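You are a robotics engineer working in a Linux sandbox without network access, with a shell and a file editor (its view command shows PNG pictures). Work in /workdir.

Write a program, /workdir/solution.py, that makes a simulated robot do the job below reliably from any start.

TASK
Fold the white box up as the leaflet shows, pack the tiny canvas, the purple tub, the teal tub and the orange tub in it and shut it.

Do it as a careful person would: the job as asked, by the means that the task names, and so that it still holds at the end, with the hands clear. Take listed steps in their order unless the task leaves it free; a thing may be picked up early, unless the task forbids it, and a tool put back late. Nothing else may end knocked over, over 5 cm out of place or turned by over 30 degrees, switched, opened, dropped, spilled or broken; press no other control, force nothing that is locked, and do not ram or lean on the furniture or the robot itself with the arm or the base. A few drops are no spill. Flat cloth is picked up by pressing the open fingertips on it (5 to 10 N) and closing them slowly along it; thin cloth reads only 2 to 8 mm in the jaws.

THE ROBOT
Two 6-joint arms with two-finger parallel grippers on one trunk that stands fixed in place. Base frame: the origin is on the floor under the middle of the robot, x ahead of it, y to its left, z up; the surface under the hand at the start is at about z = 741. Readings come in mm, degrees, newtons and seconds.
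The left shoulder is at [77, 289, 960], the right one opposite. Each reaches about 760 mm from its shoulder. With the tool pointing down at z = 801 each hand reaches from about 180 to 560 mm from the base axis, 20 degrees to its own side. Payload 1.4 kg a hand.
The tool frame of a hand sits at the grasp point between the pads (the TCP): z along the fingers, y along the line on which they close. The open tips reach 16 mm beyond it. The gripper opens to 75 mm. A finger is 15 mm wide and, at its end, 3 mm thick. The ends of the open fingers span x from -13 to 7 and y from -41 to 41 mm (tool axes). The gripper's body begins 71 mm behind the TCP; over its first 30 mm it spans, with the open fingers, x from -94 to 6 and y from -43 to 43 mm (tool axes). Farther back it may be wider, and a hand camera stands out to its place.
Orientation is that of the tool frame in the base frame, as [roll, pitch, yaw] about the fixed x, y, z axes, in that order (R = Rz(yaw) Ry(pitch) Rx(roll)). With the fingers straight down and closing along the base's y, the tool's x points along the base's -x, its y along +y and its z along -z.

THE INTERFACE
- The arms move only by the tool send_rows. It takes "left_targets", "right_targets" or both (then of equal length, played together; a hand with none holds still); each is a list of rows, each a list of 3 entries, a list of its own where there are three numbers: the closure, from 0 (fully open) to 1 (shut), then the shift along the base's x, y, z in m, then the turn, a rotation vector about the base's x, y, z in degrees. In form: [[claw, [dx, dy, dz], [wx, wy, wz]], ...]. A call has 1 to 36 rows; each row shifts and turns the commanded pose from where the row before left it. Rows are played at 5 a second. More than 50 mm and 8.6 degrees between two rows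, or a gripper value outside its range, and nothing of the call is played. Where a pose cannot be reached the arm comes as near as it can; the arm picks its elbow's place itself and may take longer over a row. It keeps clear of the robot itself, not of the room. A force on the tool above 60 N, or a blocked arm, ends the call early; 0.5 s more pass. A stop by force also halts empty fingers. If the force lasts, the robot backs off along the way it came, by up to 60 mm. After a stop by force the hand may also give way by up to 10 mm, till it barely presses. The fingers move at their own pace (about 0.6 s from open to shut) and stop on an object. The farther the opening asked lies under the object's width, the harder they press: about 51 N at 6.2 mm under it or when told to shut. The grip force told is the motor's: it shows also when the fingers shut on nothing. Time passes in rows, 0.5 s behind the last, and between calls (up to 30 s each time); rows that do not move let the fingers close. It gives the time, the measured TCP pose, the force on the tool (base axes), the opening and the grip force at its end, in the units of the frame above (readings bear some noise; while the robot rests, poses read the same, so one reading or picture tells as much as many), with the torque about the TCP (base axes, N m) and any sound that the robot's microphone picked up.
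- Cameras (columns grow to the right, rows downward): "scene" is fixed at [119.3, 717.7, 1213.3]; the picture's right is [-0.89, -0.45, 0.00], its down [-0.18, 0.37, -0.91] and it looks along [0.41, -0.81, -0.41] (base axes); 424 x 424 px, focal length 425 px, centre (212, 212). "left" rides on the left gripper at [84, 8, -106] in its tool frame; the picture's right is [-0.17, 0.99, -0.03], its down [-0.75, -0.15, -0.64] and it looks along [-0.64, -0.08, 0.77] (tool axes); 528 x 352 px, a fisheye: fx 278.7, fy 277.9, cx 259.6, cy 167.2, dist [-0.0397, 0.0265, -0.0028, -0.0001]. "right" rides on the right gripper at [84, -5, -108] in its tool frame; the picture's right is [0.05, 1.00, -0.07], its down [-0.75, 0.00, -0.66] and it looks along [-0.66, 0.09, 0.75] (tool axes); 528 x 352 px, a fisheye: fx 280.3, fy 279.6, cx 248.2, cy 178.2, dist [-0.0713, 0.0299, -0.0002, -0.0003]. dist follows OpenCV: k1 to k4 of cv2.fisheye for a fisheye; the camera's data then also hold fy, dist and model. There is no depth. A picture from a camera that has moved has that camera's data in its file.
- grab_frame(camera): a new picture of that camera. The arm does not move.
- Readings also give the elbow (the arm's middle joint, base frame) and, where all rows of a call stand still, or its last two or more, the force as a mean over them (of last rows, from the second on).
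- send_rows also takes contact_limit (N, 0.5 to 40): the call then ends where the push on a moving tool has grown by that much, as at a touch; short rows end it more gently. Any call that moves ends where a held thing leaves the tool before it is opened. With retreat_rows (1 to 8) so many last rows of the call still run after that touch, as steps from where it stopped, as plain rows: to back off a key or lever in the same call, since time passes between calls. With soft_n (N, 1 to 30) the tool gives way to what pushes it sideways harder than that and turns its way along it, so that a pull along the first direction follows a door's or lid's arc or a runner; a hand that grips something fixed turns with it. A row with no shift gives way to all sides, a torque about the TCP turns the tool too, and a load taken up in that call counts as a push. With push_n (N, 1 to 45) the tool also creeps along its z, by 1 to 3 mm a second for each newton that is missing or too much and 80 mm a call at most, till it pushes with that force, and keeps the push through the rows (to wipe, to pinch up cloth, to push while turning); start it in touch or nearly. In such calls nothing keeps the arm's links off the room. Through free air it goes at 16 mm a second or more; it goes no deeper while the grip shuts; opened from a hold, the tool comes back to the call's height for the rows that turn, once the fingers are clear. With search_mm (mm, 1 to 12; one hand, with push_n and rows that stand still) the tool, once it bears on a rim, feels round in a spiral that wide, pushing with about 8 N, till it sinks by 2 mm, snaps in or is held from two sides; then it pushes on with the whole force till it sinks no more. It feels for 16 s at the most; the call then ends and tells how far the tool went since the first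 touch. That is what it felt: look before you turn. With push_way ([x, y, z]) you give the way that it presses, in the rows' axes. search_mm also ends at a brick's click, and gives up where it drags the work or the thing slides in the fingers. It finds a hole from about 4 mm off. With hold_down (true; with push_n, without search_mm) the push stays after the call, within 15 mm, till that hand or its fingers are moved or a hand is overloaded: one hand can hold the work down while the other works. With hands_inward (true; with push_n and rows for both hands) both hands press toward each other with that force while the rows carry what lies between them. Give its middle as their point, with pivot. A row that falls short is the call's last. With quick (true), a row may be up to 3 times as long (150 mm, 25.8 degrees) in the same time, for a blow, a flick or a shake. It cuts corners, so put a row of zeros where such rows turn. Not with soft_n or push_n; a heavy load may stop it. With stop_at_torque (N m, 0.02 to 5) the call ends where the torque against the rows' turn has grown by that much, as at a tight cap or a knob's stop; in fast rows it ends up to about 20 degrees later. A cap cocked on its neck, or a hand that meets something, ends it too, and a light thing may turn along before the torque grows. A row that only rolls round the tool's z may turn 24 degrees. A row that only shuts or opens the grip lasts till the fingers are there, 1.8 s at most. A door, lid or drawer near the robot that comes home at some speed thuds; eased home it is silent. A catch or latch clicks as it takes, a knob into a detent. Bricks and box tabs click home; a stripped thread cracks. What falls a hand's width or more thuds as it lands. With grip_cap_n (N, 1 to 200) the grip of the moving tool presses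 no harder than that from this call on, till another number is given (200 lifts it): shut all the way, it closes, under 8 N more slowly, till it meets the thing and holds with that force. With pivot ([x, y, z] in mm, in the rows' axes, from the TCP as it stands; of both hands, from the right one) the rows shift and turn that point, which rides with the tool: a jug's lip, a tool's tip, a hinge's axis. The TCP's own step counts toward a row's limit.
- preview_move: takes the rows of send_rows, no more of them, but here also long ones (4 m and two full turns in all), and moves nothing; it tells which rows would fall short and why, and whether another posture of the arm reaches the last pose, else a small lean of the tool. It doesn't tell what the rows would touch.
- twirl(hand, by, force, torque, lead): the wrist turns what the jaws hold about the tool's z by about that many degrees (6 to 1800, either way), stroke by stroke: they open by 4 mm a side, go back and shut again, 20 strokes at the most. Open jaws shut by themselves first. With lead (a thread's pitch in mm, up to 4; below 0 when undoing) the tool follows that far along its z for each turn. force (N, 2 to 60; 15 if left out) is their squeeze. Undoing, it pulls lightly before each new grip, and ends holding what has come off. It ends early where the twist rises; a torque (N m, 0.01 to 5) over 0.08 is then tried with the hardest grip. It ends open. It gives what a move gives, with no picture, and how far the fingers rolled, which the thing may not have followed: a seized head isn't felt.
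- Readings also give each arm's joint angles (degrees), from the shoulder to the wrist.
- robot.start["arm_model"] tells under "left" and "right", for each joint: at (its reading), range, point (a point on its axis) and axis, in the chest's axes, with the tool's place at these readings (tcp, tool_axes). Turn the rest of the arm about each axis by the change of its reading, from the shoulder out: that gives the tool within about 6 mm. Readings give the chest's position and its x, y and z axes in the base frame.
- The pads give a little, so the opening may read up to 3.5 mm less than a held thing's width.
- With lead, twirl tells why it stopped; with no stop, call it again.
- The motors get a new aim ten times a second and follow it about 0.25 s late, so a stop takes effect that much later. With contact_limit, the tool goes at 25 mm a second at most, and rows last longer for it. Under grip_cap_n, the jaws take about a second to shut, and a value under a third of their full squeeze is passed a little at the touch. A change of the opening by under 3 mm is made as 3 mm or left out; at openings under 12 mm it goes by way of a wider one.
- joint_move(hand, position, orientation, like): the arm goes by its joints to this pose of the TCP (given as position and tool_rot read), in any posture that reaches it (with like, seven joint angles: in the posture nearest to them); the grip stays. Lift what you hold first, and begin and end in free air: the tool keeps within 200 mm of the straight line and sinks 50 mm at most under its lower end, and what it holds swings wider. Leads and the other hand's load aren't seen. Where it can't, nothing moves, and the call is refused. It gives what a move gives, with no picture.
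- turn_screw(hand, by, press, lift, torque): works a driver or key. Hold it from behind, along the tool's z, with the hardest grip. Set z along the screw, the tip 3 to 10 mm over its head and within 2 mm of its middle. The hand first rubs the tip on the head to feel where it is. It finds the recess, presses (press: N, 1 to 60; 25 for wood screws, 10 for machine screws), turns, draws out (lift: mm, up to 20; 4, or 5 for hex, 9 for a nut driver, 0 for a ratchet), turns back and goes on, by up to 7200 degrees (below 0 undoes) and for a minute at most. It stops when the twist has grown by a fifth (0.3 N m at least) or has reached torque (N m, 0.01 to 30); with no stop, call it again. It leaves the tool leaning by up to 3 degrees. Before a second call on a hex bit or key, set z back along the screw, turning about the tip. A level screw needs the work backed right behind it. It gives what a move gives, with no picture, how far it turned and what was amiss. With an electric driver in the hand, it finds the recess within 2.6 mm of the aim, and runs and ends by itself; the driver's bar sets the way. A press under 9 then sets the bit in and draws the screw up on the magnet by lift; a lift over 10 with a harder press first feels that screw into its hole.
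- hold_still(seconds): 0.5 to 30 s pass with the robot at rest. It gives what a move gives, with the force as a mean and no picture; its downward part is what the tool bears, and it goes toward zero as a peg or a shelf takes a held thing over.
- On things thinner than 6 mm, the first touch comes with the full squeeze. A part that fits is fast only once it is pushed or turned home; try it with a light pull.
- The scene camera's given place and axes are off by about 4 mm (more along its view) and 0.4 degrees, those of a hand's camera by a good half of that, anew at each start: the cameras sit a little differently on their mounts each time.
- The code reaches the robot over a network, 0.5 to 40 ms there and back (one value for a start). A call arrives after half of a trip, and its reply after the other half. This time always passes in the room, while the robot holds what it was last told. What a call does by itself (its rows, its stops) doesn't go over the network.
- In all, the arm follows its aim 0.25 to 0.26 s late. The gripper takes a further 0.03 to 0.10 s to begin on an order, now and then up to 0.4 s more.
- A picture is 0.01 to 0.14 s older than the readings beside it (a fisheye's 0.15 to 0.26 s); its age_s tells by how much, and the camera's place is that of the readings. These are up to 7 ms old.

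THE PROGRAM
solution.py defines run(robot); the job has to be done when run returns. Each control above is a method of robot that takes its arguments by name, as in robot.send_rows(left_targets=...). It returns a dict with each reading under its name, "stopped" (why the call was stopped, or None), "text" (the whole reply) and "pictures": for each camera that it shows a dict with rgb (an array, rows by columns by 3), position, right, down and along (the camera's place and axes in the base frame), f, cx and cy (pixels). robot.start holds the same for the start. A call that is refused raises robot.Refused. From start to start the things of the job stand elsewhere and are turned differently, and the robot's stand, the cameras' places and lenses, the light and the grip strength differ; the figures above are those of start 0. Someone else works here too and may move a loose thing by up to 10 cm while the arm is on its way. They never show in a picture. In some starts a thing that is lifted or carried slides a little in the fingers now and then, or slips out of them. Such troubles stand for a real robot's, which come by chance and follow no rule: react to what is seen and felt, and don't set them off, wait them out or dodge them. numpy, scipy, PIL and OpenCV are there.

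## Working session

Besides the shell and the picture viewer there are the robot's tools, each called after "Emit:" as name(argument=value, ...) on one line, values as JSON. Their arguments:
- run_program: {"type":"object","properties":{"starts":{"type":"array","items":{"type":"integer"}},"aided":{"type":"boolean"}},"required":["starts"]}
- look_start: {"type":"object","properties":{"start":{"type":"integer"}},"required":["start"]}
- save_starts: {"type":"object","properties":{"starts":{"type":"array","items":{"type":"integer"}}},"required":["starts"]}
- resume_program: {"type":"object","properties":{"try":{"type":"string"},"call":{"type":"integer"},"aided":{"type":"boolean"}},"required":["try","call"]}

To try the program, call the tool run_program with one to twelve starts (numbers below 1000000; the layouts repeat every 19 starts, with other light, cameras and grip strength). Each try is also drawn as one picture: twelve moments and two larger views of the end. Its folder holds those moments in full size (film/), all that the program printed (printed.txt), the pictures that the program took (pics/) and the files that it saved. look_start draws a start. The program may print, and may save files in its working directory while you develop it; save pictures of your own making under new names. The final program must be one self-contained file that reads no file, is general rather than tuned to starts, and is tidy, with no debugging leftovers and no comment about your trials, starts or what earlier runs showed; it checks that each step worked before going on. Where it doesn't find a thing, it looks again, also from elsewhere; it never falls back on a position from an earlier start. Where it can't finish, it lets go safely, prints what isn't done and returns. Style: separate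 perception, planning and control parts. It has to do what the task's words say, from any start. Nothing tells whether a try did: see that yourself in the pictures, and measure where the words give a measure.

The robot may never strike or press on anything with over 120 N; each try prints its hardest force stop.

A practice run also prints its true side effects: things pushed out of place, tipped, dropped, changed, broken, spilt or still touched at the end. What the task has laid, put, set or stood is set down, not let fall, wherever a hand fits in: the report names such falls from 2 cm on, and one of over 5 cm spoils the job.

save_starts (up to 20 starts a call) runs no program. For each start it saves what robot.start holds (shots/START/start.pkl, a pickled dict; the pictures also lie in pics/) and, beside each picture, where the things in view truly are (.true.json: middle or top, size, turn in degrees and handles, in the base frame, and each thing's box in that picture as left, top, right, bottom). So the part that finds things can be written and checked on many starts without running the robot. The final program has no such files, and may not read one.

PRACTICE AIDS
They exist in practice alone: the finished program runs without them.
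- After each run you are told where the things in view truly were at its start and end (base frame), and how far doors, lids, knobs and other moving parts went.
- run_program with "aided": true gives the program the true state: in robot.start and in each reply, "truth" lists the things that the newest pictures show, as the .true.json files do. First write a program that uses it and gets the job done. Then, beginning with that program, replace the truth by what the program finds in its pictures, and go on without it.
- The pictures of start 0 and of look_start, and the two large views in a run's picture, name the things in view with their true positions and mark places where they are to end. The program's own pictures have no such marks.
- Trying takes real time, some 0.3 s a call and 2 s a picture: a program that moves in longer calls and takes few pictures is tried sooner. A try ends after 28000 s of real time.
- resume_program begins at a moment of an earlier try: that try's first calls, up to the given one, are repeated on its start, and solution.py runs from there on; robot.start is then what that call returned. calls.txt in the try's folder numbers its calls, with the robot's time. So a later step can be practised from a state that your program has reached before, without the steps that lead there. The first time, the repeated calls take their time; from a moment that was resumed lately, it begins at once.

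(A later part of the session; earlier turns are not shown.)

Emit:
run_program(starts=[40,41,48,54,59,60,61,62,63,65], aided=true)

```text
start 40: the program ran to its end; ended at 1103 s after 655 calls; force stops 0; side effects: none; picture: runs/083_start40/film.png
truly, at the start (base frame, mm): white box middle [409.0, 265.0, 750.0], turned -171.0 degrees; tiny canvas middle [602.0, -67.0, 758.0], turned -103.0 degrees; white box inside top [409.0, 264.0, 751.0], turned -171.0 degrees; purple tub middle [611.0, 159.0, 765.0], turned -58.0 degrees; teal tub middle [610.0, 218.0, 765.0], turned -6.0 degrees; orange tub middle [647.0, 41.0, 765.0], turned 143.0 degrees; white box right side middle [298.0, 248.0, 750.0], turned to -0.0 degrees (shut 90.0, open 0.0); white box right front ear middle [282.0, 354.0, 750.0], turned to -0.0 degrees (shut 90.0, open 0.0); white box front wall middle [393.0, 370.0, 750.0], turned to -0.0 degrees (shut 90.0, open 0.0); white box wall top middle [388.0, 398.0, 750.0], turned to -0.0 degrees (shut 90.0, open 0.0); white box inner wall middle [384.0, 425.0, 750.0], turned to -0.0 degrees (shut 90.0, open 0.0); white box right back ear middle [314.0, 144.0, 750.0], turned to 0.0 degrees (shut 90.0, open 0.0); white box back wall middle [424.0, 160.0, 750.0], turned to -0.0 degrees (shut 90.0, open 0.0); white box left side middle [519.0, 282.0, 750.0], turned to -0.0 degrees (shut 90.0, open 0.0); white box left front ear middle [503.0, 387.0, 750.0], turned to -0.0 degrees (shut 90.0, open 0.0); white box left back ear middle [535.0, 178.0, 750.0], turned to 0.0 degrees (shut 90.0, open 0.0)
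truly, at the end (base frame, mm): white box wall top middle [373.0, 166.0, 803.0], turned to 84.8 degrees (shut 90.0, open 0.0); white box front wall middle [373.0, 169.0, 777.0], turned to 89.5 degrees (shut 90.0, open 0.0); white box inner wall middle [373.0, 163.0, 777.0], turned to 94.4 degrees (shut 90.0, open 0.0); white box back wall middle [376.0, 9.0, 777.0], turned to 90.3 degrees (shut 90.0, open 0.0); white box lid middle [374.0, 85.0, 800.0], turned to 91.8 degrees (shut 90.0, open 0.0); white box left side middle [461.0, 90.0, 777.0], turned to 89.4 degrees (shut 90.0, open 0.0); white box right side middle [288.0, 87.0, 777.0], turned to 89.4 degrees (shut 90.0, open 0.0); leaflet middle [810.0, -50.0, 882.0], turned -86.0 degrees
truly, parts that move: white box right side turns from 90 (shut) to 0 (open) degrees: -0 at the start, -0 to 153.7 on the way, 89.4 at the end; white box right front ear turns from 90 (shut) to 0 (open) degrees: -0 at the start, -31.3 to 158.2 on the way, 89.6 at the end; white box front wall turns from 90 (shut) to 0 (open) degrees: -0 at the start, -0.9 to 90.5 on the way, 89.5 at the end; white box wall top turns from 90 (shut) to 0 (open) degrees: -0 at the start, -0 to 88.7 on the way, 84.8 at the end; white box inner wall turns from 90 (shut) to 0 (open) degrees: -0 at the start, -0.2 to 125.7 on the way, 94.4 at the end; white box right back ear turns from 90 (shut) to 0 (open) degrees: 0 at the start, -32 to 163.4 on the way, 89.8 at the end; white box back wall turns from 90 (shut) to 0 (open) degrees: -0 at the start, -1.5 to 90.6 on the way, 90.3 at the end; white box left side turns from 90 (shut) to 0 (open) degrees: -0 at the start, -0 to 154.1 on the way, 89.4 at the end

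start 41: the program ran to its end; ended at 1045 s after 636 calls; force stops 0; side effects: none; picture: runs/083_start41/film.png
truly, at the start (base frame, mm): white box middle [322.0, -57.0, 735.0], turned -162.0 degrees; tiny canvas middle [544.0, -168.0, 742.0], turned 15.0 degrees; white box inside top [322.0, -58.0, 736.0], turned -162.0 degrees; purple tub middle [587.0, 81.0, 750.0], turned -107.0 degrees; teal tub middle [559.0, 154.0, 750.0], turned 160.0 degrees; orange tub middle [515.0, -113.0, 750.0], turned 165.0 degrees; white box inner wall middle [272.0, 98.0, 735.0], turned to -0.0 degrees (shut 90.0, open 0.0); white box wall top middle [281.0, 71.0, 735.0], turned to -0.0 degrees (shut 90.0, open 0.0); white box front wall middle [290.0, 44.0, 735.0], turned to -0.0 degrees (shut 90.0, open 0.0); white box left front ear middle [396.0, 79.0, 735.0], turned to -0.0 degrees (shut 90.0, open 0.0); white box right front ear middle [183.0, 11.0, 735.0], turned to -0.0 degrees (shut 90.0, open 0.0); white box left side middle [429.0, -22.0, 735.0], turned to -0.0 degrees (shut 90.0, open 0.0); white box right side middle [215.0, -91.0, 735.0], turned to -0.0 degrees (shut 90.0, open 0.0); white box right lid wing middle [288.0, -289.0, 735.0], turned to 0.0 degrees (shut 90.0, open 0.0); white box back wall middle [354.0, -157.0, 735.0], turned to -0.0 degrees (shut 90.0, open 0.0); white box lid flap middle [415.0, -348.0, 735.0], turned to 0.0 degrees (shut 90.0, open 0.0)
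truly, at the end (base frame, mm): white box wall top middle [380.0, 141.0, 787.0], turned to 86.4 degrees (shut 90.0, open 0.0); white box back wall middle [386.0, -16.0, 761.0], turned to 90.1 degrees (shut 90.0, open 0.0); white box front wall middle [380.0, 143.0, 761.0], turned to 89.5 degrees (shut 90.0, open 0.0); white box inner wall middle [380.0, 138.0, 761.0], turned to 92.7 degrees (shut 90.0, open 0.0); white box lid middle [383.0, 60.0, 784.0], turned to 92.2 degrees (shut 90.0, open 0.0); white box right side middle [297.0, 60.0, 761.0], turned to 89.4 degrees (shut 90.0, open 0.0); white box left side middle [470.0, 66.0, 761.0], turned to 89.3 degrees (shut 90.0, open 0.0); leaflet middle [723.0, -160.0, 866.0], turned -87.0 degrees
truly, parts that move: white box inner wall turns from 90 (shut) to 0 (open) degrees: -0 at the start, -0.1 to 130.5 on the way, 92.7 at the end; white box wall top turns from 90 (shut) to 0 (open) degrees: -0 at the start, -0 to 89.6 on the way, 86.4 at the end; white box front wall turns from 90 (shut) to 0 (open) degrees: -0 at the start, -0.1 to 90.5 on the way, 89.5 at the end; white box left front ear turns from 90 (shut) to 0 (open) degrees: -0 at the start, -28.1 to 151.2 on the way, 89.6 at the end; white box right front ear turns from 90 (shut) to 0 (open) degrees: -0 at the start, -27.7 to 157.7 on the way, 89.6 at the end; white box left side turns from 90 (shut) to 0 (open) degrees: -0 at the start, -0 to 153.1 on the way, 89.3 at the end; white box right side turns from 90 (shut) to 0 (open) degrees: -0 at the start, -0 to 150.3 on the way, 89.4 at the end; white box right lid wing turns from 90 (shut) to 0 (open) degrees: 0 at the start, 0 to 152.6 on the way, 88.1 at the end

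start 48: the program ran to its end; ended at 1175 s after 726 calls; force stops 1, the hardest at 70 N; side effects: none; picture: runs/083_start48/film.png
truly, at the start (base frame, mm): white box middle [406.0, 57.0, 734.0], turned 169.0 degrees; tiny canvas middle [622.0, -292.0, 742.0], turned -85.0 degrees; white box inside top [406.0, 56.0, 735.0], turned 169.0 degrees; purple tub middle [734.0, 182.0, 747.0], turned 44.0 degrees; teal tub middle [651.0, -168.0, 747.0], turned -59.0 degrees; orange tub middle [608.0, -65.0, 747.0], turned 19.0 degrees; white box right side middle [297.0, 79.0, 734.0], turned to -0.0 degrees (shut 90.0, open 0.0); white box lid flap middle [347.0, -243.0, 734.0], turned to 0.0 degrees (shut 90.0, open 0.0); white box lid middle [366.0, -147.0, 734.0], turned to 0.0 degrees (shut 90.0, open 0.0); white box right front ear middle [318.0, 183.0, 734.0], turned to -0.0 degrees (shut 90.0, open 0.0); white box left lid wing middle [466.0, -170.0, 734.0], turned to 0.0 degrees (shut 90.0, open 0.0); white box front wall middle [427.0, 161.0, 734.0], turned to -0.0 degrees (shut 90.0, open 0.0); white box right back ear middle [276.0, -24.0, 734.0], turned to 0.0 degrees (shut 90.0, open 0.0); white box wall top middle [433.0, 189.0, 734.0], turned to -0.0 degrees (shut 90.0, open 0.0); white box right lid wing middle [264.0, -130.0, 734.0], turned to 0.0 degrees (shut 90.0, open 0.0); white box inner wall middle [438.0, 216.0, 734.0], turned to -0.0 degrees (shut 90.0, open 0.0)
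truly, at the end (base frame, mm): white box wall top middle [376.0, 152.0, 787.0], turned to 76.9 degrees (shut 90.0, open 0.0); white box back wall middle [368.0, -5.0, 760.0], turned to 90.0 degrees (shut 90.0, open 0.0); white box front wall middle [376.0, 154.0, 760.0], turned to 89.6 degrees (shut 90.0, open 0.0); white box inner wall middle [376.0, 149.0, 761.0], turned to 102.2 degrees (shut 90.0, open 0.0); white box lid middle [372.0, 71.0, 784.0], turned to 91.3 degrees (shut 90.0, open 0.0); white box right lid wing middle [290.0, 78.0, 764.0], turned to 90.5 degrees (shut 90.0, open 0.0); white box left side middle [458.0, 70.0, 760.0], turned to 89.3 degrees (shut 90.0, open 0.0); white box right side middle [286.0, 79.0, 760.0], turned to 89.3 degrees (shut 90.0, open 0.0); leaflet middle [817.0, -115.0, 866.0], turned -98.0 degrees
truly, parts that move: white box right side turns from 90 (shut) to 0 (open) degrees: -0 at the start, -0 to 153.5 on the way, 89.3 at the end; white box lid flap turns from 90 (shut) to 0 (open) degrees: 0 at the start, 0 to 110.8 on the way, 88.9 at the end; white box lid turns from 90 (shut) to 0 (open) degrees: 0 at the start, -50.4 to 91.3 on the way, 91.3 at the end; white box right front ear turns from 90 (shut) to 0 (open) degrees: -0 at the start, -30.1 to 157.8 on the way, 89.6 at the end; white box left lid wing turns from 90 (shut) to 0 (open) degrees: 0 at the start, 0 to 163 on the way, 95 at the end; white box front wall turns from 90 (shut) to 0 (open) degrees: -0 at the start, -0.9 to 90.5 on the way, 89.6 at the end; white box right back ear turns from 90 (shut) to 0 (open) degrees: 0 at the start, -30.8 to 164.9 on the way, 90.1 at the end; white box wall top turns from 90 (shut) to 0 (open) degrees: -0 at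 the start, -0.3 to 87.5 on the way, 76.9 at the end

start 54: the program ran to its end; ended at 1234 s after 752 calls; force stops 1, the hardest at 60 N; side effects: none; picture: runs/083_start54/film.png
truly, at the start (base frame, mm): white box middle [272.0, 103.0, 744.0], turned 180.0 degrees; tiny canvas middle [488.0, -49.0, 751.0], turned 84.0 degrees; white box inside top [272.0, 102.0, 745.0], turned 180.0 degrees; purple tub middle [498.0, 31.0, 758.0], turned -117.0 degrees; teal tub middle [476.0, 125.0, 758.0], turned -47.0 degrees; orange tub middle [506.0, -223.0, 758.0], turned 93.0 degrees; white box left front ear middle [385.0, 209.0, 744.0], turned to -0.0 degrees (shut 90.0, open 0.0); white box front wall middle [273.0, 209.0, 744.0], turned to -0.0 degrees (shut 90.0, open 0.0); white box left side middle [384.0, 102.0, 744.0], turned to -0.0 degrees (shut 90.0, open 0.0); white box wall top middle [273.0, 237.0, 744.0], turned to -0.0 degrees (shut 90.0, open 0.0); white box inner wall middle [273.0, 265.0, 744.0], turned to -0.0 degrees (shut 90.0, open 0.0); white box lid middle [271.0, -105.0, 744.0], turned to 0.0 degrees (shut 90.0, open 0.0); white box left back ear middle [383.0, -3.0, 744.0], turned to 0.0 degrees (shut 90.0, open 0.0); white box right front ear middle [161.0, 210.0, 744.0], turned to -0.0 degrees (shut 90.0, open 0.0); white box right lid wing middle [168.0, -108.0, 744.0], turned to 0.0 degrees (shut 90.0, open 0.0); white box back wall middle [272.0, -3.0, 744.0], turned to -0.0 degrees (shut 90.0, open 0.0)
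truly, at the end (base frame, mm): white box wall top middle [361.0, 152.0, 796.0], turned to 86.1 degrees (shut 90.0, open 0.0); white box back wall middle [372.0, -5.0, 770.0], turned to 89.6 degrees (shut 90.0, open 0.0); white box front wall middle [360.0, 154.0, 770.0], turned to 89.5 degrees (shut 90.0, open 0.0); white box inner wall middle [361.0, 149.0, 771.0], turned to 93.2 degrees (shut 90.0, open 0.0); white box lid middle [367.0, 71.0, 793.0], turned to 92.7 degrees (shut 90.0, open 0.0); white box right side middle [280.0, 68.0, 770.0], turned to 89.4 degrees (shut 90.0, open 0.0); white box left side middle [452.0, 81.0, 770.0], turned to 89.6 degrees (shut 90.0, open 0.0); leaflet middle [674.0, -49.0, 876.0], turned -82.0 degrees
truly, parts that move: white box left front ear turns from 90 (shut) to 0 (open) degrees: -0 at the start, -17.7 to 150.5 on the way, 89.6 at the end; white box front wall turns from 90 (shut) to 0 (open) degrees: -0 at the start, -0.1 to 90.5 on the way, 89.5 at the end; white box left side turns from 90 (shut) to 0 (open) degrees: -0 at the start, -0 to 145 on the way, 89.6 at the end; white box wall top turns from 90 (shut) to 0 (open) degrees: -0 at the start, -0.1 to 88.8 on the way, 86.1 at the end; white box inner wall turns from 90 (shut) to 0 (open) degrees: -0 at the start, -0 to 106.5 on the way, 93.2 at the end; white box lid turns from 90 (shut) to 0 (open) degrees: 0 at the start, -51.4 to 92.7 on the way, 92.7 at the end; white box left back ear turns from 90 (shut) to 0 (open) degrees: 0 at the start, -17.7 to 153.7 on the way, 89.6 at the end; white box right front ear turns from 90 (shut) to 0 (open) degrees: -0 at the start, -31.9 to 156.3 on the way, 89.6 at the end

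start 59: the program ran to its end; ended at 1227 s after 746 calls; force stops 2, the hardest at 60 N; side effects: none; picture: runs/083_start59/film.png
truly, at the start (base frame, mm): white box middle [409.0, 265.0, 750.0], turned -171.0 degrees; tiny canvas middle [602.0, -67.0, 758.0], turned -103.0 degrees; white box inside top [409.0, 264.0, 751.0], turned -171.0 degrees; purple tub middle [611.0, 159.0, 765.0], turned -58.0 degrees; teal tub middle [610.0, 218.0, 765.0], turned -6.0 degrees; orange tub middle [647.0, 41.0, 765.0], turned 143.0 degrees; white box right side middle [298.0, 248.0, 750.0], turned to -0.0 degrees (shut 90.0, open 0.0); white box right back ear middle [314.0, 144.0, 750.0], turned to 0.0 degrees (shut 90.0, open 0.0); white box back wall middle [424.0, 160.0, 750.0], turned to -0.0 degrees (shut 90.0, open 0.0); white box front wall middle [393.0, 369.0, 750.0], turned to -0.0 degrees (shut 90.0, open 0.0); white box right front ear middle [282.0, 353.0, 750.0], turned to -0.0 degrees (shut 90.0, open 0.0); white box wall top middle [389.0, 397.0, 750.0], turned to -0.0 degrees (shut 90.0, open 0.0); white box left side middle [519.0, 282.0, 750.0], turned to -0.0 degrees (shut 90.0, open 0.0); white box inner wall middle [384.0, 425.0, 750.0], turned to -0.0 degrees (shut 90.0, open 0.0); white box left back ear middle [535.0, 178.0, 750.0], turned to 0.0 degrees (shut 90.0, open 0.0); white box lid middle [440.0, 59.0, 750.0], turned to 0.0 degrees (shut 90.0, open 0.0)
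truly, at the end (base frame, mm): white box wall top middle [375.0, 153.0, 803.0], turned to 84.4 degrees (shut 90.0, open 0.0); white box back wall middle [377.0, -5.0, 777.0], turned to 89.6 degrees (shut 90.0, open 0.0); white box front wall middle [375.0, 155.0, 777.0], turned to 89.5 degrees (shut 90.0, open 0.0); white box inner wall middle [375.0, 150.0, 777.0], turned to 94.8 degrees (shut 90.0, open 0.0); white box lid middle [376.0, 71.0, 799.0], turned to 92.7 degrees (shut 90.0, open 0.0); white box right lid wing middle [293.0, 73.0, 779.0], turned to 89.1 degrees (shut 90.0, open 0.0); white box right side middle [290.0, 74.0, 777.0], turned to 89.4 degrees (shut 90.0, open 0.0); white box left side middle [462.0, 76.0, 777.0], turned to 89.4 degrees (shut 90.0, open 0.0); leaflet middle [810.0, -51.0, 882.0], turned -86.0 degrees
truly, parts that move: white box right side turns from 90 (shut) to 0 (open) degrees: -0 at the start, -0 to 158.4 on the way, 89.4 at the end; white box right back ear turns from 90 (shut) to 0 (open) degrees: 0 at the start, -51.7 to 159.8 on the way, 89.6 at the end; white box back wall turns from 90 (shut) to 0 (open) degrees: -0 at the start, -3.3 to 90.5 on the way, 89.6 at the end; white box front wall turns from 90 (shut) to 0 (open) degrees: -0 at the start, -0.3 to 90.5 on the way, 89.5 at the end; white box right front ear turns from 90 (shut) to 0 (open) degrees: -0 at the start, -51.1 to 158.3 on the way, 89.6 at the end; white box wall top turns from 90 (shut) to 0 (open) degrees: -0 at the start, -0 to 89.5 on the way, 84.4 at the end; white box left side turns from 90 (shut) to 0 (open) degrees: -0 at the start, -0 to 163.3 on the way, 89.4 at the end; white box inner wall turns from 90 (shut) to 0 (open) degrees: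 -0 at the start, -0.1 to 125.9 on the way, 94.8 at the end

start 60: the program ran to its end; ended at 1079 s after 658 calls; force stops 0; side effects: none; picture: runs/083_start60/film.png
truly, at the start (base frame, mm): white box middle [322.0, -57.0, 735.0], turned -162.0 degrees; tiny canvas middle [544.0, -168.0, 742.0], turned 15.0 degrees; white box inside top [322.0, -58.0, 736.0], turned -162.0 degrees; purple tub middle [587.0, 81.0, 750.0], turned -107.0 degrees; teal tub middle [559.0, 154.0, 750.0], turned 160.0 degrees; orange tub middle [515.0, -113.0, 750.0], turned 165.0 degrees; white box back wall middle [354.0, -157.0, 735.0], turned to -0.0 degrees (shut 90.0, open 0.0); white box inner wall middle [272.0, 98.0, 735.0], turned to -0.0 degrees (shut 90.0, open 0.0); white box wall top middle [281.0, 71.0, 735.0], turned to -0.0 degrees (shut 90.0, open 0.0); white box front wall middle [290.0, 44.0, 735.0], turned to -0.0 degrees (shut 90.0, open 0.0); white box left front ear middle [396.0, 79.0, 735.0], turned to -0.0 degrees (shut 90.0, open 0.0); white box lid middle [385.0, -254.0, 735.0], turned to 0.0 degrees (shut 90.0, open 0.0); white box right back ear middle [247.0, -191.0, 735.0], turned to 0.0 degrees (shut 90.0, open 0.0); white box left back ear middle [460.0, -123.0, 735.0], turned to 0.0 degrees (shut 90.0, open 0.0); white box right lid wing middle [288.0, -289.0, 735.0], turned to 0.0 degrees (shut 90.0, open 0.0); white box left lid wing middle [484.0, -227.0, 735.0], turned to 0.0 degrees (shut 90.0, open 0.0)
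truly, at the end (base frame, mm): white box wall top middle [372.0, 162.0, 787.0], turned to 85.2 degrees (shut 90.0, open 0.0); white box front wall middle [372.0, 164.0, 761.0], turned to 89.5 degrees (shut 90.0, open 0.0); white box back wall middle [372.0, 4.0, 761.0], turned to 87.7 degrees (shut 90.0, open 0.0); white box lid flap middle [372.0, 155.0, 766.0], turned to 87.9 degrees (shut 90.0, open 0.0); white box lid middle [372.0, 79.0, 787.0], turned to 91.9 degrees (shut 90.0, open 0.0); white box right side middle [286.0, 84.0, 761.0], turned to 90.0 degrees (shut 90.0, open 0.0); white box left side middle [458.0, 84.0, 761.0], turned to 89.4 degrees (shut 90.0, open 0.0); leaflet middle [723.0, -160.0, 866.0], turned -87.0 degrees
truly, parts that move: white box back wall turns from 90 (shut) to 0 (open) degrees: -0 at the start, -2.5 to 90.5 on the way, 87.7 at the end; white box inner wall turns from 90 (shut) to 0 (open) degrees: -0 at the start, -0.2 to 131.5 on the way, 94 at the end; white box wall top turns from 90 (shut) to 0 (open) degrees: -0 at the start, -0 to 88.9 on the way, 85.2 at the end; white box front wall turns from 90 (shut) to 0 (open) degrees: -0 at the start, -0.4 to 90.5 on the way, 89.5 at the end; white box left front ear turns from 90 (shut) to 0 (open) degrees: -0 at the start, -29.7 to 151.3 on the way, 89.6 at the end; white box lid turns from 90 (shut) to 0 (open) degrees: 0 at the start, -50.7 to 91.9 on the way, 91.9 at the end; white box right back ear turns from 90 (shut) to 0 (open) degrees: 0 at the start, -32.9 to 163.9 on the way, 89.5 at the end; white box left back ear turns from 90 (shut) to 0 (open) degrees: 0 at the start, -30.2 to 154.2 on the way, 89.8 at the end

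start 61: the program ran to its end; ended at 1033 s after 634 calls; force stops 0; side effects: none; picture: runs/083_start61/film.png
truly, at the start (base frame, mm): white box middle [393.0, 187.0, 742.0], turned -146.0 degrees; tiny canvas middle [573.0, -70.0, 751.0], turned -168.0 degrees; white box inside top [393.0, 186.0, 743.0], turned -146.0 degrees; purple tub middle [584.0, 173.0, 756.0], turned -88.0 degrees; teal tub middle [567.0, -187.0, 755.0], turned 27.0 degrees; orange tub middle [576.0, 95.0, 757.0], turned 100.0 degrees; white box right side middle [300.0, 124.0, 742.0], turned to -0.0 degrees (shut 90.0, open 0.0); white box right front ear middle [240.0, 212.0, 742.0], turned to -0.0 degrees (shut 90.0, open 0.0); white box right back ear middle [360.0, 37.0, 742.0], turned to 0.0 degrees (shut 90.0, open 0.0); square post middle [410.0, -722.0, 751.0], turned 97.0 degrees; white box front wall middle [333.0, 274.0, 742.0], turned to -0.0 degrees (shut 90.0, open 0.0); square post middle [469.0, -714.0, 751.0], turned 97.0 degrees; white box wall top middle [317.0, 298.0, 742.0], turned to -0.0 degrees (shut 90.0, open 0.0); white box back wall middle [452.0, 100.0, 742.0], turned to -0.0 degrees (shut 90.0, open 0.0); white box inner wall middle [301.0, 321.0, 742.0], turned to -0.0 degrees (shut 90.0, open 0.0); white box left side middle [485.0, 250.0, 742.0], turned to -0.0 degrees (shut 90.0, open 0.0)
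truly, at the end (base frame, mm): white box wall top middle [387.0, 142.0, 794.0], turned to 83.9 degrees (shut 90.0, open 0.0); white box back wall middle [391.0, -15.0, 768.0], turned to 89.6 degrees (shut 90.0, open 0.0); white box front wall middle [387.0, 144.0, 768.0], turned to 89.5 degrees (shut 90.0, open 0.0); white box inner wall middle [387.0, 139.0, 768.0], turned to 95.2 degrees (shut 90.0, open 0.0); white box lid middle [389.0, 61.0, 791.0], turned to 92.6 degrees (shut 90.0, open 0.0); white box right side middle [303.0, 63.0, 768.0], turned to 90.0 degrees (shut 90.0, open 0.0); white box left side middle [475.0, 67.0, 768.0], turned to 89.4 degrees (shut 90.0, open 0.0); leaflet middle [796.0, 29.0, 873.0], turned -83.0 degrees
truly, parts that move: white box right side turns from 90 (shut) to 0 (open) degrees: -0 at the start, -0 to 152.6 on the way, 90 at the end; white box right front ear turns from 90 (shut) to 0 (open) degrees: -0 at the start, -27.5 to 157.5 on the way, 89.6 at the end; white box right back ear turns from 90 (shut) to 0 (open) degrees: 0 at the start, -27.5 to 164.8 on the way, 90.8 at the end; white box front wall turns from 90 (shut) to 0 (open) degrees: -0 at the start, -0.4 to 90.6 on the way, 89.5 at the end; white box wall top turns from 90 (shut) to 0 (open) degrees: -0 at the start, -0.2 to 88.1 on the way, 83.9 at the end; white box back wall turns from 90 (shut) to 0 (open) degrees: -0 at the start, -2.1 to 90.6 on the way, 89.6 at the end; white box inner wall turns from 90 (shut) to 0 (open) degrees: -0 at the start, -0.1 to 134.2 on the way, 95.2 at the end; white box left side turns from 90 (shut) to 0 (open) degrees: -0 at the start, -0 to 153.4 on the way, 89.4 at the end

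start 62: the program ran to its end; ended at 1054 s after 657 calls; force stops 0; side effects: none; picture: runs/083_start62/film.png
truly, at the start (base frame, mm): white box middle [395.0, 99.0, 734.0], turned -165.0 degrees; tiny canvas middle [591.0, -111.0, 743.0], turned -126.0 degrees; white box inside top [395.0, 97.0, 735.0], turned -165.0 degrees; purple tub middle [626.0, 175.0, 749.0], turned 56.0 degrees; teal tub middle [604.0, 59.0, 749.0], turned 13.0 degrees; orange tub middle [513.0, 269.0, 749.0], turned -127.0 degrees; white box right back ear middle [314.0, -32.0, 734.0], turned to 0.0 degrees (shut 90.0, open 0.0); white box right lid wing middle [350.0, -132.0, 734.0], turned to 0.0 degrees (shut 90.0, open 0.0); white box right side middle [286.0, 70.0, 734.0], turned to -0.0 degrees (shut 90.0, open 0.0); white box back wall middle [422.0, -3.0, 734.0], turned to -0.0 degrees (shut 90.0, open 0.0); white box lid middle [448.0, -102.0, 734.0], turned to -0.0 degrees (shut 90.0, open 0.0); white box inner wall middle [353.0, 255.0, 734.0], turned to -0.0 degrees (shut 90.0, open 0.0); white box wall top middle [360.0, 228.0, 734.0], turned to -0.0 degrees (shut 90.0, open 0.0); white box front wall middle [368.0, 201.0, 734.0], turned to -0.0 degrees (shut 90.0, open 0.0); white box right front ear middle [259.0, 173.0, 734.0], turned to -0.0 degrees (shut 90.0, open 0.0); white box lid flap middle [474.0, -197.0, 734.0], turned to 0.0 degrees (shut 90.0, open 0.0)
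truly, at the end (base frame, mm): white box wall top middle [394.0, 149.0, 786.0], turned to 84.3 degrees (shut 90.0, open 0.0); white box back wall middle [383.0, -8.0, 760.0], turned to 89.8 degrees (shut 90.0, open 0.0); white box front wall middle [394.0, 151.0, 760.0], turned to 89.5 degrees (shut 90.0, open 0.0); white box inner wall middle [394.0, 146.0, 761.0], turned to 94.9 degrees (shut 90.0, open 0.0); white box lid middle [388.0, 67.0, 783.0], turned to 92.5 degrees (shut 90.0, open 0.0); white box left side middle [475.0, 65.0, 760.0], turned to 89.4 degrees (shut 90.0, open 0.0); white box right side middle [303.0, 77.0, 760.0], turned to 90.2 degrees (shut 90.0, open 0.0); leaflet middle [801.0, -84.0, 865.0], turned -87.0 degrees
truly, parts that move: white box right back ear turns from 90 (shut) to 0 (open) degrees: 0 at the start, -29.8 to 164.7 on the way, 90.6 at the end; white box right lid wing turns from 90 (shut) to 0 (open) degrees: 0 at the start, 0 to 162.1 on the way, 90.6 at the end; white box right side turns from 90 (shut) to 0 (open) degrees: -0 at the start, -0 to 153.2 on the way, 90.2 at the end; white box back wall turns from 90 (shut) to 0 (open) degrees: -0 at the start, -4.8 to 90.5 on the way, 89.8 at the end; white box lid turns from 90 (shut) to 0 (open) degrees: -0 at the start, -50.8 to 92.5 on the way, 92.5 at the end; white box inner wall turns from 90 (shut) to 0 (open) degrees: -0 at the start, -0.1 to 128.8 on the way, 94.9 at the end; white box wall top turns from 90 (shut) to 0 (open) degrees: -0 at the start, -0 to 88.2 on the way, 84.3 at the end; white box front wall turns from 90 (shut) to 0 (open) degrees: -0 at the start, -0.2 to 90.5 on the way, 89.5 at the end

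start 63: the program ran to its end; ended at 1017 s after 601 calls; force stops 0; side effects: none; picture: runs/083_start63/film.png
truly, at the start (base frame, mm): white box middle [365.0, -76.0, 747.0], turned 172.0 degrees; tiny canvas middle [556.0, -198.0, 754.0], turned -31.0 degrees; white box inside top [365.0, -77.0, 748.0], turned 172.0 degrees; purple tub middle [516.0, 184.0, 761.0], turned -143.0 degrees; teal tub middle [606.0, 21.0, 761.0], turned -43.0 degrees; orange tub middle [535.0, -259.0, 761.0], turned -116.0 degrees; white box back wall middle [351.0, -181.0, 747.0], turned to -0.0 degrees (shut 90.0, open 0.0); white box lid middle [337.0, -282.0, 747.0], turned to 0.0 degrees (shut 90.0, open 0.0); white box right back ear middle [240.0, -165.0, 747.0], turned to 0.0 degrees (shut 90.0, open 0.0); white box left back ear middle [462.0, -195.0, 747.0], turned to 0.0 degrees (shut 90.0, open 0.0); white box right lid wing middle [235.0, -272.0, 747.0], turned to 0.0 degrees (shut 90.0, open 0.0); white box left lid wing middle [439.0, -299.0, 747.0], turned to 0.0 degrees (shut 90.0, open 0.0); white box right side middle [254.0, -61.0, 747.0], turned to -0.0 degrees (shut 90.0, open 0.0); white box left side middle [476.0, -91.0, 747.0], turned to -0.0 degrees (shut 90.0, open 0.0); white box lid flap middle [324.0, -379.0, 747.0], turned to 0.0 degrees (shut 90.0, open 0.0); white box front wall middle [379.0, 29.0, 747.0], turned to -0.0 degrees (shut 90.0, open 0.0)
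truly, at the end (base frame, mm): white box wall top middle [370.0, 161.0, 799.0], turned to 84.7 degrees (shut 90.0, open 0.0); white box back wall middle [373.0, 3.0, 773.0], turned to 87.7 degrees (shut 90.0, open 0.0); white box front wall middle [370.0, 163.0, 773.0], turned to 89.5 degrees (shut 90.0, open 0.0); white box lid flap middle [370.0, 154.0, 778.0], turned to 87.9 degrees (shut 90.0, open 0.0); white box lid middle [371.0, 78.0, 799.0], turned to 91.9 degrees (shut 90.0, open 0.0); white box right side middle [285.0, 81.0, 773.0], turned to 89.4 degrees (shut 90.0, open 0.0); white box left side middle [458.0, 85.0, 773.0], turned to 89.4 degrees (shut 90.0, open 0.0); leaflet middle [781.0, -110.0, 878.0], turned -92.0 degrees
truly, parts that move: white box back wall turns from 90 (shut) to 0 (open) degrees: -0 at the start, -2.7 to 90.5 on the way, 87.7 at the end; white box lid turns from 90 (shut) to 0 (open) degrees: 0 at the start, -50.3 to 91.9 on the way, 91.9 at the end; white box right back ear turns from 90 (shut) to 0 (open) degrees: 0 at the start, -30.9 to 164.4 on the way, 89.5 at the end; white box left back ear turns from 90 (shut) to 0 (open) degrees: 0 at the start, -29.4 to 151.5 on the way, 89.6 at the end; white box right lid wing turns from 90 (shut) to 0 (open) degrees: 0 at the start, 0 to 164.2 on the way, 90.2 at the end; white box left lid wing turns from 90 (shut) to 0 (open) degrees: 0 at the start, 0 to 162.3 on the way, 93.1 at the end; white box right side turns from 90 (shut) to 0 (open) degrees: -0 at the start, -0 to 153.6 on the way, 89.4 at the end; white box left side turns from 90 (shut) to 0 (open) degrees: -0 at the start, -0 to 153.6 on the way, 89.4 at the end

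start 65: the program ran to its end; ended at 1180 s after 721 calls; force stops 0; side effects: none; picture: runs/083_start65/film.png
truly, at the start (base frame, mm): white box middle [306.0, 62.0, 751.0], turned 168.0 degrees; tiny canvas middle [421.0, -264.0, 759.0], turned 92.0 degrees; white box inside top [306.0, 61.0, 752.0], turned 168.0 degrees; purple tub middle [499.0, 192.0, 766.0], turned -124.0 degrees; teal tub middle [501.0, -29.0, 766.0], turned 29.0 degrees; orange tub middle [496.0, 48.0, 766.0], turned 53.0 degrees; white box front wall middle [328.0, 166.0, 751.0], turned to -0.0 degrees (shut 90.0, open 0.0); white box wall top middle [334.0, 193.0, 751.0], turned to -0.0 degrees (shut 90.0, open 0.0); white box inner wall middle [340.0, 221.0, 751.0], turned to -0.0 degrees (shut 90.0, open 0.0); white box right front ear middle [219.0, 190.0, 751.0], turned to -0.0 degrees (shut 90.0, open 0.0); white box left front ear middle [438.0, 143.0, 751.0], turned to -0.0 degrees (shut 90.0, open 0.0); white box right side middle [196.0, 86.0, 751.0], turned to -0.0 degrees (shut 90.0, open 0.0); white box left side middle [416.0, 39.0, 751.0], turned to -0.0 degrees (shut 90.0, open 0.0); white box lid middle [263.0, -141.0, 751.0], turned to 0.0 degrees (shut 90.0, open 0.0); white box back wall middle [284.0, -41.0, 751.0], turned to -0.0 degrees (shut 90.0, open 0.0); white box right lid wing middle [161.0, -123.0, 751.0], turned to 0.0 degrees (shut 90.0, open 0.0)
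truly, at the end (base frame, mm): white box wall top middle [383.0, 164.0, 803.0], turned to 83.9 degrees (shut 90.0, open 0.0); white box front wall middle [383.0, 166.0, 777.0], turned to 89.5 degrees (shut 90.0, open 0.0); white box inner wall middle [383.0, 161.0, 778.0], turned to 95.3 degrees (shut 90.0, open 0.0); white box back wall middle [384.0, 6.0, 777.0], turned to 87.8 degrees (shut 90.0, open 0.0); white box lid middle [383.0, 81.0, 801.0], turned to 93.6 degrees (shut 90.0, open 0.0); white box left side middle [470.0, 87.0, 777.0], turned to 89.5 degrees (shut 90.0, open 0.0); white box right side middle [297.0, 86.0, 777.0], turned to 90.0 degrees (shut 90.0, open 0.0); leaflet middle [688.0, -167.0, 882.0], turned -92.0 degrees
truly, parts that move: white box front wall turns from 90 (shut) to 0 (open) degrees: -0 at the start, -1.1 to 90.5 on the way, 89.5 at the end; white box wall top turns from 90 (shut) to 0 (open) degrees: -0 at the start, -0 to 89.4 on the way, 83.9 at the end; white box inner wall turns from 90 (shut) to 0 (open) degrees: -0 at the start, -0.1 to 132 on the way, 95.3 at the end; white box right front ear turns from 90 (shut) to 0 (open) degrees: -0 at the start, -29.9 to 158 on the way, 89.6 at the end; white box left front ear turns from 90 (shut) to 0 (open) degrees: -0 at the start, -22.3 to 152.5 on the way, 89.6 at the end; white box right side turns from 90 (shut) to 0 (open) degrees: -0 at the start, -0 to 155.4 on the way, 90 at the end; white box left side turns from 90 (shut) to 0 (open) degrees: -0 at the start, -0 to 152.1 on the way, 89.5 at the end; white box lid turns from 90 (shut) to 0 (open) degrees: 0 at the start, -50.3 to 93.6 on the way, 93.6 at the end
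```

```bash
cd /workdir/dev && W=700 ./F 083; for s in 40 41 48 54 59 60 61 62 63 65; do tail -1 ../runs/083_start$s/log.txt; done | tr '\n' ' '
```

```text
== 40
fetch_blank #55 t111 | * fs l -45 0 56 | s23 397,263/8 | !! HARD #67 k23 -19,-5,43 -2,-1,1 | !! HARD #70 k26 -19,-5,43 -2,-1,1 | s32 402,264/8 fs=24 | s35 401,264/8 fs=47 | draw l fs 370,65 lean 20,20,25 room34 | s38 370,63/0 e7,-1 fs=48 
fold_front #325 t547 | s113 368,64/-0 | * top l -35 0 28 | s116 368,64/-0 | !! fold front: injected | SEARCHBOX | s119 366,60/-0 | s122 366,60/-0 
fold_lid_flaps #386 t666 | s125 365,60/0 | * flap r 0 0 52 | s128 365,60/0 | s131 365,58/0 flap=29 | s134 365,58/0 flap=58 | s137 365,58/0 | * nw r -16 12 48 | s140 365,58/0 | s143 365,58/0 nw=20(+3) | s146 365,58/0 nw=84 | * fw r 16 0 56 | s149 365,58/0 | s152 366,59/0 fw=22 | !! HARD #461 k152 0,-1,0 -21,2,48 | s158 365,60/-1 fw=84 
pack #503 t850 | s167 364,59/-1 | tiny r24 588,-71>389,30 c2 off 17,0,4 e-17,0 TILT90 | purp l24 600,157>396,91 c2 off 0,2,4 e2,-5 | teal l24 599,215>332,93 c2 off 0,2,4 e3,-6 | oran r24 604,-172>319,33 c3 off 265,-260,2 e11,0 | !! pack: the right hand cannot reach [ 594. -228. 794.] carry:1648 move:457 move_both:461 motor_poses:508 | SEARCHBOX | s178 364,59/-1 | s181 364,59/-1 | oran r24 603,-228>319,32 c3 off -5,-4,3 e4,6
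== 41
== 48
fetch_blank #113 t185 | * fs l -45 24 56 | s29 410,58/-11 | s32 406,58/-10 | catch15 pin26 | #135 ['stopped in row 11 (left hand): the force on the tool passed its limit at 70 N (the readings are from after the stop); the commanded pose is now the measured one'] | s35 406,57/-10 fs=23 | !! HARD #145 k35 -15,7,42 1,0,0 | !! HARD #148 k38 -15,7,42 1,0,0 | s44 404,56/-9 fs=40 | draw l fs 385,65 lean 0,0,0 room14 | s47 395,66/1 fs=49 
fold_front #392 t634 | s116 390,64/-1 | * top l -35 0 28 | s119 390,64/-1 | !! fold front: injected | SEARCHBOX | s122 390,64/-1 fbe=87(-8) | s125 390,64/-1 fbe=87(-8) 
== 54
fold_sides #173 t304 | * ns l 45 12 44 | s57 371,67/1 | s60 373,67/1 ns=9 | #193 ['stopped in row 4 (left hand): the force on the tool passed its limit at 60 N (the readings are from after the stop); the commanded pose is now the measured one'] | !! fold sides: a move ended early: stopped in row 4 (left hand): the force on the tool passed its limit at 60 N (the readings are from after the stop); the commanded pose is now the measured one crease:1850 move:457 move_both:461 play:467 send:538 | SEARCHBOX | s63 382,64/-1 | * ns l 0 12 40 | s66 382,64/-1 | s69 382,64/-1 ns=37 | s72 404,63/-2 ns=73 | * fs l 45 24 56 | s75 403,63/-2 | !! HARD #245 k75 -11,4,45 -1,1,-1 | !! HARD #248 k78 -11,4,45 -1
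== 59
fetch_blank #56 t110 | * fs l -45 0 56 | s23 399,263/8 | #65 ['stopped in row 2 (left hand): the force on the tool passed its limit at 60 N (the readings are from after the stop); the commanded pose is now the measured one'] | !! fetch blank: a move ended early: stopped in row 2 (left hand): the force on the tool passed its limit at 60 N (the readings are from after the stop); the commanded pose is now the measured one crease:1841 catch:1820 lift_off:1540 move:457 move_both:461 play:467 send:538 | SEARCHBOX | s26 389,259/10 | * fs l 0 0 56 | s29 389,259/10 | s32 393,260/10 fs=11 | s35 385,258/10 fs=22 | s38 385,258/10 fs=50 | draw l fs 370,65 lean 20,20,25 room37 | s41 369,65/1 e6,0 fs=50 
fold_front #403 t673 | s128 365,62/1 | * top l -35 0 28 | s131 365,62/1 | !! fold front: injected | SEARCHBOX | s134 365,61/1 | s137 365,61/1 
fold_lid_flaps #465 t797 | s140 365,61/1 | * flap r 0 0 52 | s143 365,61/1 | s146 364,58/1 flap=12 | s149 365,72/1 flap=39 | s152 365,72/1 flap=60 | s155 365,72/1 | * nw r -16 12 44 | s158 365,72/1 | s161 365,72/1 nw=26 | s164 365,72/1 nw=44 | s167 365,72/1 nw=89 | * fw r 16 0 56 | s170 365,72/1 | s173 368,72/1 fw=7 | s176 367,72/1 fw=33 | #576 ['stopped in row 35 (right hand): the force on the tool passed its limit at 60 N (the readings are from after the stop); the commanded pose is now the measured one'] | s179 368,70/1 fw=89 
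== 60
== 61
== 62
fold_lid_flaps #382 t638 | s112 381,69/-5 | * flap r 0 0 48 | s115 381,69/-5 | s118 381,66/-5 flap=19 | s121 381,66/-5 flap=48 | s124 381,66/-5 flap=61 | s127 381,66/-5 | * nw r -16 0 44 | s130 381,66/-5 | s133 383,67/-4 nw=18 | s136 383,67/-4 nw=41 | s139 383,67/-4 nw=91 | * fw r 16 0 56 | s142 383,67/-4 | s145 384,68/-4 fw=19 | !! HARD #477 k145 0,0,0 -13,-1,43 | !! HARD #480 k148 0,0,0 -13,-1,43 | s154 383,68/-5 fw=89 
== 63
== 65
END #655 t1103 real 1293 END #636 t1045 real 1201 END #726 t1175 real 1350 END #752 t1234 real 1442 END #746 t1227 real 1453 END #658 t1079 real 1233 END #634 t1033 real 1157 END #657 t1054 real 1258 END #601 t1017 real 1168 END #721 t1180 real 1378 
```

```bash
cd /workdir/dev && ./fin && cp ../solution.py ../v/solution_084.py
```

```text
unused ['__init__'] lines 2206 longest 152
```

Emit:
run_program(starts=[66,67,68,69,70,71,72,73,74,75,76,77])

```text
start 66: the program ran to its end; ended at 352 s after 131 calls; force stops 0; side effects: none; picture: runs/084_start66/film.png
truly, at the start (base frame, mm): white box middle [419.0, 12.0, 746.0], turned 170.0 degrees; tiny canvas middle [665.0, -50.0, 753.0], turned -134.0 degrees; white box inside top [419.0, 11.0, 747.0], turned 170.0 degrees; purple tub middle [759.0, 263.0, 759.0], turned 113.0 degrees; teal tub middle [639.0, 116.0, 759.0], turned -141.0 degrees; orange tub middle [629.0, 188.0, 759.0], turned 175.0 degrees; white box right back ear middle [291.0, -72.0, 746.0], turned to 0.0 degrees (shut 90.0, open 0.0); white box right side middle [309.0, 31.0, 746.0], turned to -0.0 degrees (shut 90.0, open 0.0); white box right lid wing middle [282.0, -179.0, 746.0], turned to 0.0 degrees (shut 90.0, open 0.0); white box right front ear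 middle [328.0, 136.0, 746.0], turned to -0.0 degrees (shut 90.0, open 0.0); white box back wall middle [401.0, -92.0, 746.0], turned to -0.0 degrees (shut 90.0, open 0.0); white box lid middle [384.0, -193.0, 746.0], turned to -0.0 degrees (shut 90.0, open 0.0); white box wall top middle [443.0, 144.0, 746.0], turned to -0.0 degrees (shut 90.0, open 0.0); white box front wall middle [438.0, 116.0, 746.0], turned to -0.0 degrees (shut 90.0, open 0.0); white box inner wall middle [447.0, 172.0, 746.0], turned to -0.0 degrees (shut 90.0, open 0.0); white box lid flap middle [367.0, -289.0, 746.0], turned to 0.0 degrees (shut 90.0, open 0.0)
truly, at the end (base frame, mm): white box middle [419.0, 12.0, 746.0], turned 170.0 degrees; tiny canvas middle [618.0, -184.0, 753.0], turned -168.0 degrees; white box inside top [419.0, 11.0, 747.0], turned 170.0 degrees; teal tub middle [580.0, 261.0, 759.0], turned -127.0 degrees; orange tub middle [629.0, 188.0, 759.0], turned 175.0 degrees; white box lid flap middle [367.0, -289.0, 746.0], turned to 0.0 degrees (shut 90.0, open 0.0); white box inner wall middle [447.0, 172.0, 746.0], turned to -0.0 degrees (shut 90.0, open 0.0); white box wall top middle [443.0, 144.0, 746.0], turned to -0.0 degrees (shut 90.0, open 0.0); white box front wall middle [438.0, 116.0, 746.0], turned to -0.0 degrees (shut 90.0, open 0.0); white box right front ear middle [328.0, 136.0, 746.0], turned to -0.0 degrees (shut 90.0, open 0.0); white box lid middle [384.0, -193.0, 746.0], turned to -0.0 degrees (shut 90.0, open 0.0); white box left lid wing middle [485.0, -214.0, 746.0], turned to 0.0 degrees (shut 90.0, open 0.0); white box right lid wing middle [282.0, -179.0, 746.0], turned to 0.0 degrees (shut 90.0, open 0.0); white box left front ear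 middle [548.0, 98.0, 746.0], turned to -0.0 degrees (shut 90.0, open 0.0); white box right side middle [309.0, 31.0, 746.0], turned to -0.0 degrees (shut 90.0, open 0.0); white box back wall middle [401.0, -92.0, 746.0], turned to -0.0 degrees (shut 90.0, open 0.0)
truly, parts that move: white box right back ear turns from 90 (shut) to 0 (open) degrees: 0 at the start, 0 to 0 on the way, 0 at the end; white box right side turns from 90 (shut) to 0 (open) degrees: -0 at the start, -0 to -0 on the way, -0 at the end; white box right lid wing turns from 90 (shut) to 0 (open) degrees: 0 at the start, 0 to 0 on the way, 0 at the end; white box right front ear turns from 90 (shut) to 0 (open) degrees: -0 at the start, -0 to -0 on the way, -0 at the end; white box back wall turns from 90 (shut) to 0 (open) degrees: -0 at the start, -0 to -0 on the way, -0 at the end; white box lid turns from 90 (shut) to 0 (open) degrees: -0 at the start, -0 to -0 on the way, -0 at the end; white box wall top turns from 90 (shut) to 0 (open) degrees: -0 at the start, -0 to -0 on the way, -0 at the end; white box front wall turns from 90 (shut) to 0 (open) degrees: -0 at the start, -0 to -0 on the way, -0 at the end
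make room: the purple tub could not be moved
make room: the purple tub could not be moved
make room: the purple tub could not be moved
make room: the purple tub could not be moved
make room: the purple tub could not be moved
make room: the purple tub could not be moved
Not done: make room, fetch blank, calibrate, fold sides, fold back ears, fold front ears, fold front, fold lid flaps, raise back, pack, shut

start 67: the program ran to its end; ended at 1251 s after 753 calls; force stops 0; side effects: none; picture: runs/084_start67/film.png
truly, at the start (base frame, mm): white box middle [406.0, 57.0, 734.0], turned 169.0 degrees; tiny canvas middle [622.0, -292.0, 742.0], turned -85.0 degrees; white box inside top [406.0, 56.0, 735.0], turned 169.0 degrees; purple tub middle [734.0, 182.0, 747.0], turned 44.0 degrees; teal tub middle [651.0, -168.0, 747.0], turned -59.0 degrees; orange tub middle [608.0, -65.0, 747.0], turned 19.0 degrees; white box right side middle [297.0, 79.0, 734.0], turned to -0.0 degrees (shut 90.0, open 0.0); white box lid flap middle [347.0, -243.0, 734.0], turned to 0.0 degrees (shut 90.0, open 0.0); white box lid middle [366.0, -147.0, 734.0], turned to 0.0 degrees (shut 90.0, open 0.0); white box right front ear middle [318.0, 183.0, 734.0], turned to -0.0 degrees (shut 90.0, open 0.0); white box right lid wing middle [264.0, -130.0, 734.0], turned to 0.0 degrees (shut 90.0, open 0.0); white box front wall middle [427.0, 161.0, 734.0], turned to -0.0 degrees (shut 90.0, open 0.0); white box right back ear middle [276.0, -24.0, 734.0], turned to 0.0 degrees (shut 90.0, open 0.0); white box left lid wing middle [466.0, -170.0, 734.0], turned to 0.0 degrees (shut 90.0, open 0.0); white box wall top middle [433.0, 189.0, 734.0], turned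 to -0.0 degrees (shut 90.0, open 0.0); white box back wall middle [386.0, -47.0, 734.0], turned to -0.0 degrees (shut 90.0, open 0.0)
truly, at the end (base frame, mm): white box wall top middle [375.0, 155.0, 786.0], turned to 88.4 degrees (shut 90.0, open 0.0); white box back wall middle [368.0, -2.0, 760.0], turned to 90.0 degrees (shut 90.0, open 0.0); white box front wall middle [375.0, 157.0, 760.0], turned to 89.5 degrees (shut 90.0, open 0.0); white box inner wall middle [375.0, 152.0, 761.0], turned to 90.8 degrees (shut 90.0, open 0.0); white box lid middle [371.0, 74.0, 783.0], turned to 92.3 degrees (shut 90.0, open 0.0); white box left side middle [458.0, 74.0, 760.0], turned to 89.4 degrees (shut 90.0, open 0.0); white box right side middle [285.0, 81.0, 760.0], turned to 89.4 degrees (shut 90.0, open 0.0); leaflet middle [817.0, -115.0, 866.0], turned -98.0 degrees
truly, parts that move: white box right side turns from 90 (shut) to 0 (open) degrees: -0 at the start, -0 to 153.7 on the way, 89.4 at the end; white box lid flap turns from 90 (shut) to 0 (open) degrees: 0 at the start, 0 to 118 on the way, 87.9 at the end; white box lid turns from 90 (shut) to 0 (open) degrees: 0 at the start, -50.4 to 92.3 on the way, 92.3 at the end; white box right front ear turns from 90 (shut) to 0 (open) degrees: -0 at the start, -30.9 to 157.2 on the way, 89.6 at the end; white box right lid wing turns from 90 (shut) to 0 (open) degrees: 0 at the start, 0 to 153.3 on the way, 88.1 at the end; white box front wall turns from 90 (shut) to 0 (open) degrees: -0 at the start, -1.2 to 90.5 on the way, 89.5 at the end; white box right back ear turns from 90 (shut) to 0 (open) degrees: 0 at the start, -31.5 to 164.9 on the way, 89.7 at the end; white box left lid wing turns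 from 90 (shut) to 0 (open) degrees: 0 at the start, 0 to 159.9 on the way, 88.1 at the end
fold front: the tabs of the front wall did not click home
The box is folded, packed and shut.

start 68: the program ran to its end; ended at 1067 s after 646 calls; force stops 0; side effects: kit canvas was dropped, not set down; tiny canvas was let fall 15 cm into its place; picture: runs/084_start68/film.png
truly, at the start (base frame, mm): white box middle [379.0, 136.0, 748.0], turned -178.0 degrees; tiny canvas middle [520.0, -329.0, 756.0], turned -7.0 degrees; white box inside top [380.0, 135.0, 749.0], turned -178.0 degrees; purple tub middle [561.0, 151.0, 763.0], turned 79.0 degrees; teal tub middle [564.0, -135.0, 763.0], turned 59.0 degrees; orange tub middle [572.0, 44.0, 763.0], turned -57.0 degrees; white box right side middle [267.0, 133.0, 748.0], turned to -0.0 degrees (shut 90.0, open 0.0); white box right lid wing middle [283.0, -78.0, 748.0], turned to 0.0 degrees (shut 90.0, open 0.0); white box lid flap middle [388.0, -170.0, 748.0], turned to 0.0 degrees (shut 90.0, open 0.0); white box lid middle [385.0, -72.0, 748.0], turned to 0.0 degrees (shut 90.0, open 0.0); white box right back ear middle [271.0, 28.0, 748.0], turned to 0.0 degrees (shut 90.0, open 0.0); white box back wall middle [382.0, 30.0, 748.0], turned to -0.0 degrees (shut 90.0, open 0.0); white box right front ear middle [265.0, 239.0, 748.0], turned to -0.0 degrees (shut 90.0, open 0.0); white box front wall middle [376.0, 242.0, 748.0], turned to -0.0 degrees (shut 90.0, open 0.0); white box wall top middle [376.0, 270.0, 748.0], turned to -0.0 degrees (shut 90.0, open 0.0); white box left side middle [492.0, 139.0, 748.0], turned to -0.0 degrees (shut 90.0, open 0.0)
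truly, at the end (base frame, mm): tiny canvas middle [357.0, -393.0, 756.0], turned 16.0 degrees; white box wall top middle [391.0, 140.0, 800.0], turned to 84.3 degrees (shut 90.0, open 0.0); white box back wall middle [394.0, -17.0, 774.0], turned to 90.3 degrees (shut 90.0, open 0.0); white box front wall middle [391.0, 142.0, 774.0], turned to 89.5 degrees (shut 90.0, open 0.0); white box inner wall middle [391.0, 137.0, 775.0], turned to 94.9 degrees (shut 90.0, open 0.0); white box lid middle [392.0, 59.0, 798.0], turned to 91.4 degrees (shut 90.0, open 0.0); white box right side middle [306.0, 61.0, 774.0], turned to 89.9 degrees (shut 90.0, open 0.0); white box left side middle [479.0, 64.0, 774.0], turned to 89.3 degrees (shut 90.0, open 0.0); leaflet middle [790.0, -18.0, 880.0], turned -84.0 degrees
truly, parts that move: white box right side turns from 90 (shut) to 0 (open) degrees: -0 at the start, -0 to 153 on the way, 89.9 at the end; white box right lid wing turns from 90 (shut) to 0 (open) degrees: 0 at the start, 0 to 163.8 on the way, 90 at the end; white box lid flap turns from 90 (shut) to 0 (open) degrees: 0 at the start, 0 to 118.5 on the way, 88.9 at the end; white box lid turns from 90 (shut) to 0 (open) degrees: 0 at the start, -50.9 to 91.4 on the way, 91.4 at the end; white box right back ear turns from 90 (shut) to 0 (open) degrees: 0 at the start, -28.9 to 164.7 on the way, 90.5 at the end; white box back wall turns from 90 (shut) to 0 (open) degrees: -0 at the start, -3 to 90.6 on the way, 90.3 at the end; white box right front ear turns from 90 (shut) to 0 (open) degrees: -0 at the start, -28.1 to 157.5 on the way, 89.6 at the end; white box front wall turns from 90 (shut) to 0 (open) degrees: -0 at the start, -0.5 to 90.5 on the way, 89.5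 at the end
The box is folded, packed and shut.

start 69: the program ran to its end; ended at 1178 s after 709 calls; force stops 1, the hardest at 71 N; side effects: none; picture: runs/084_start69/film.png
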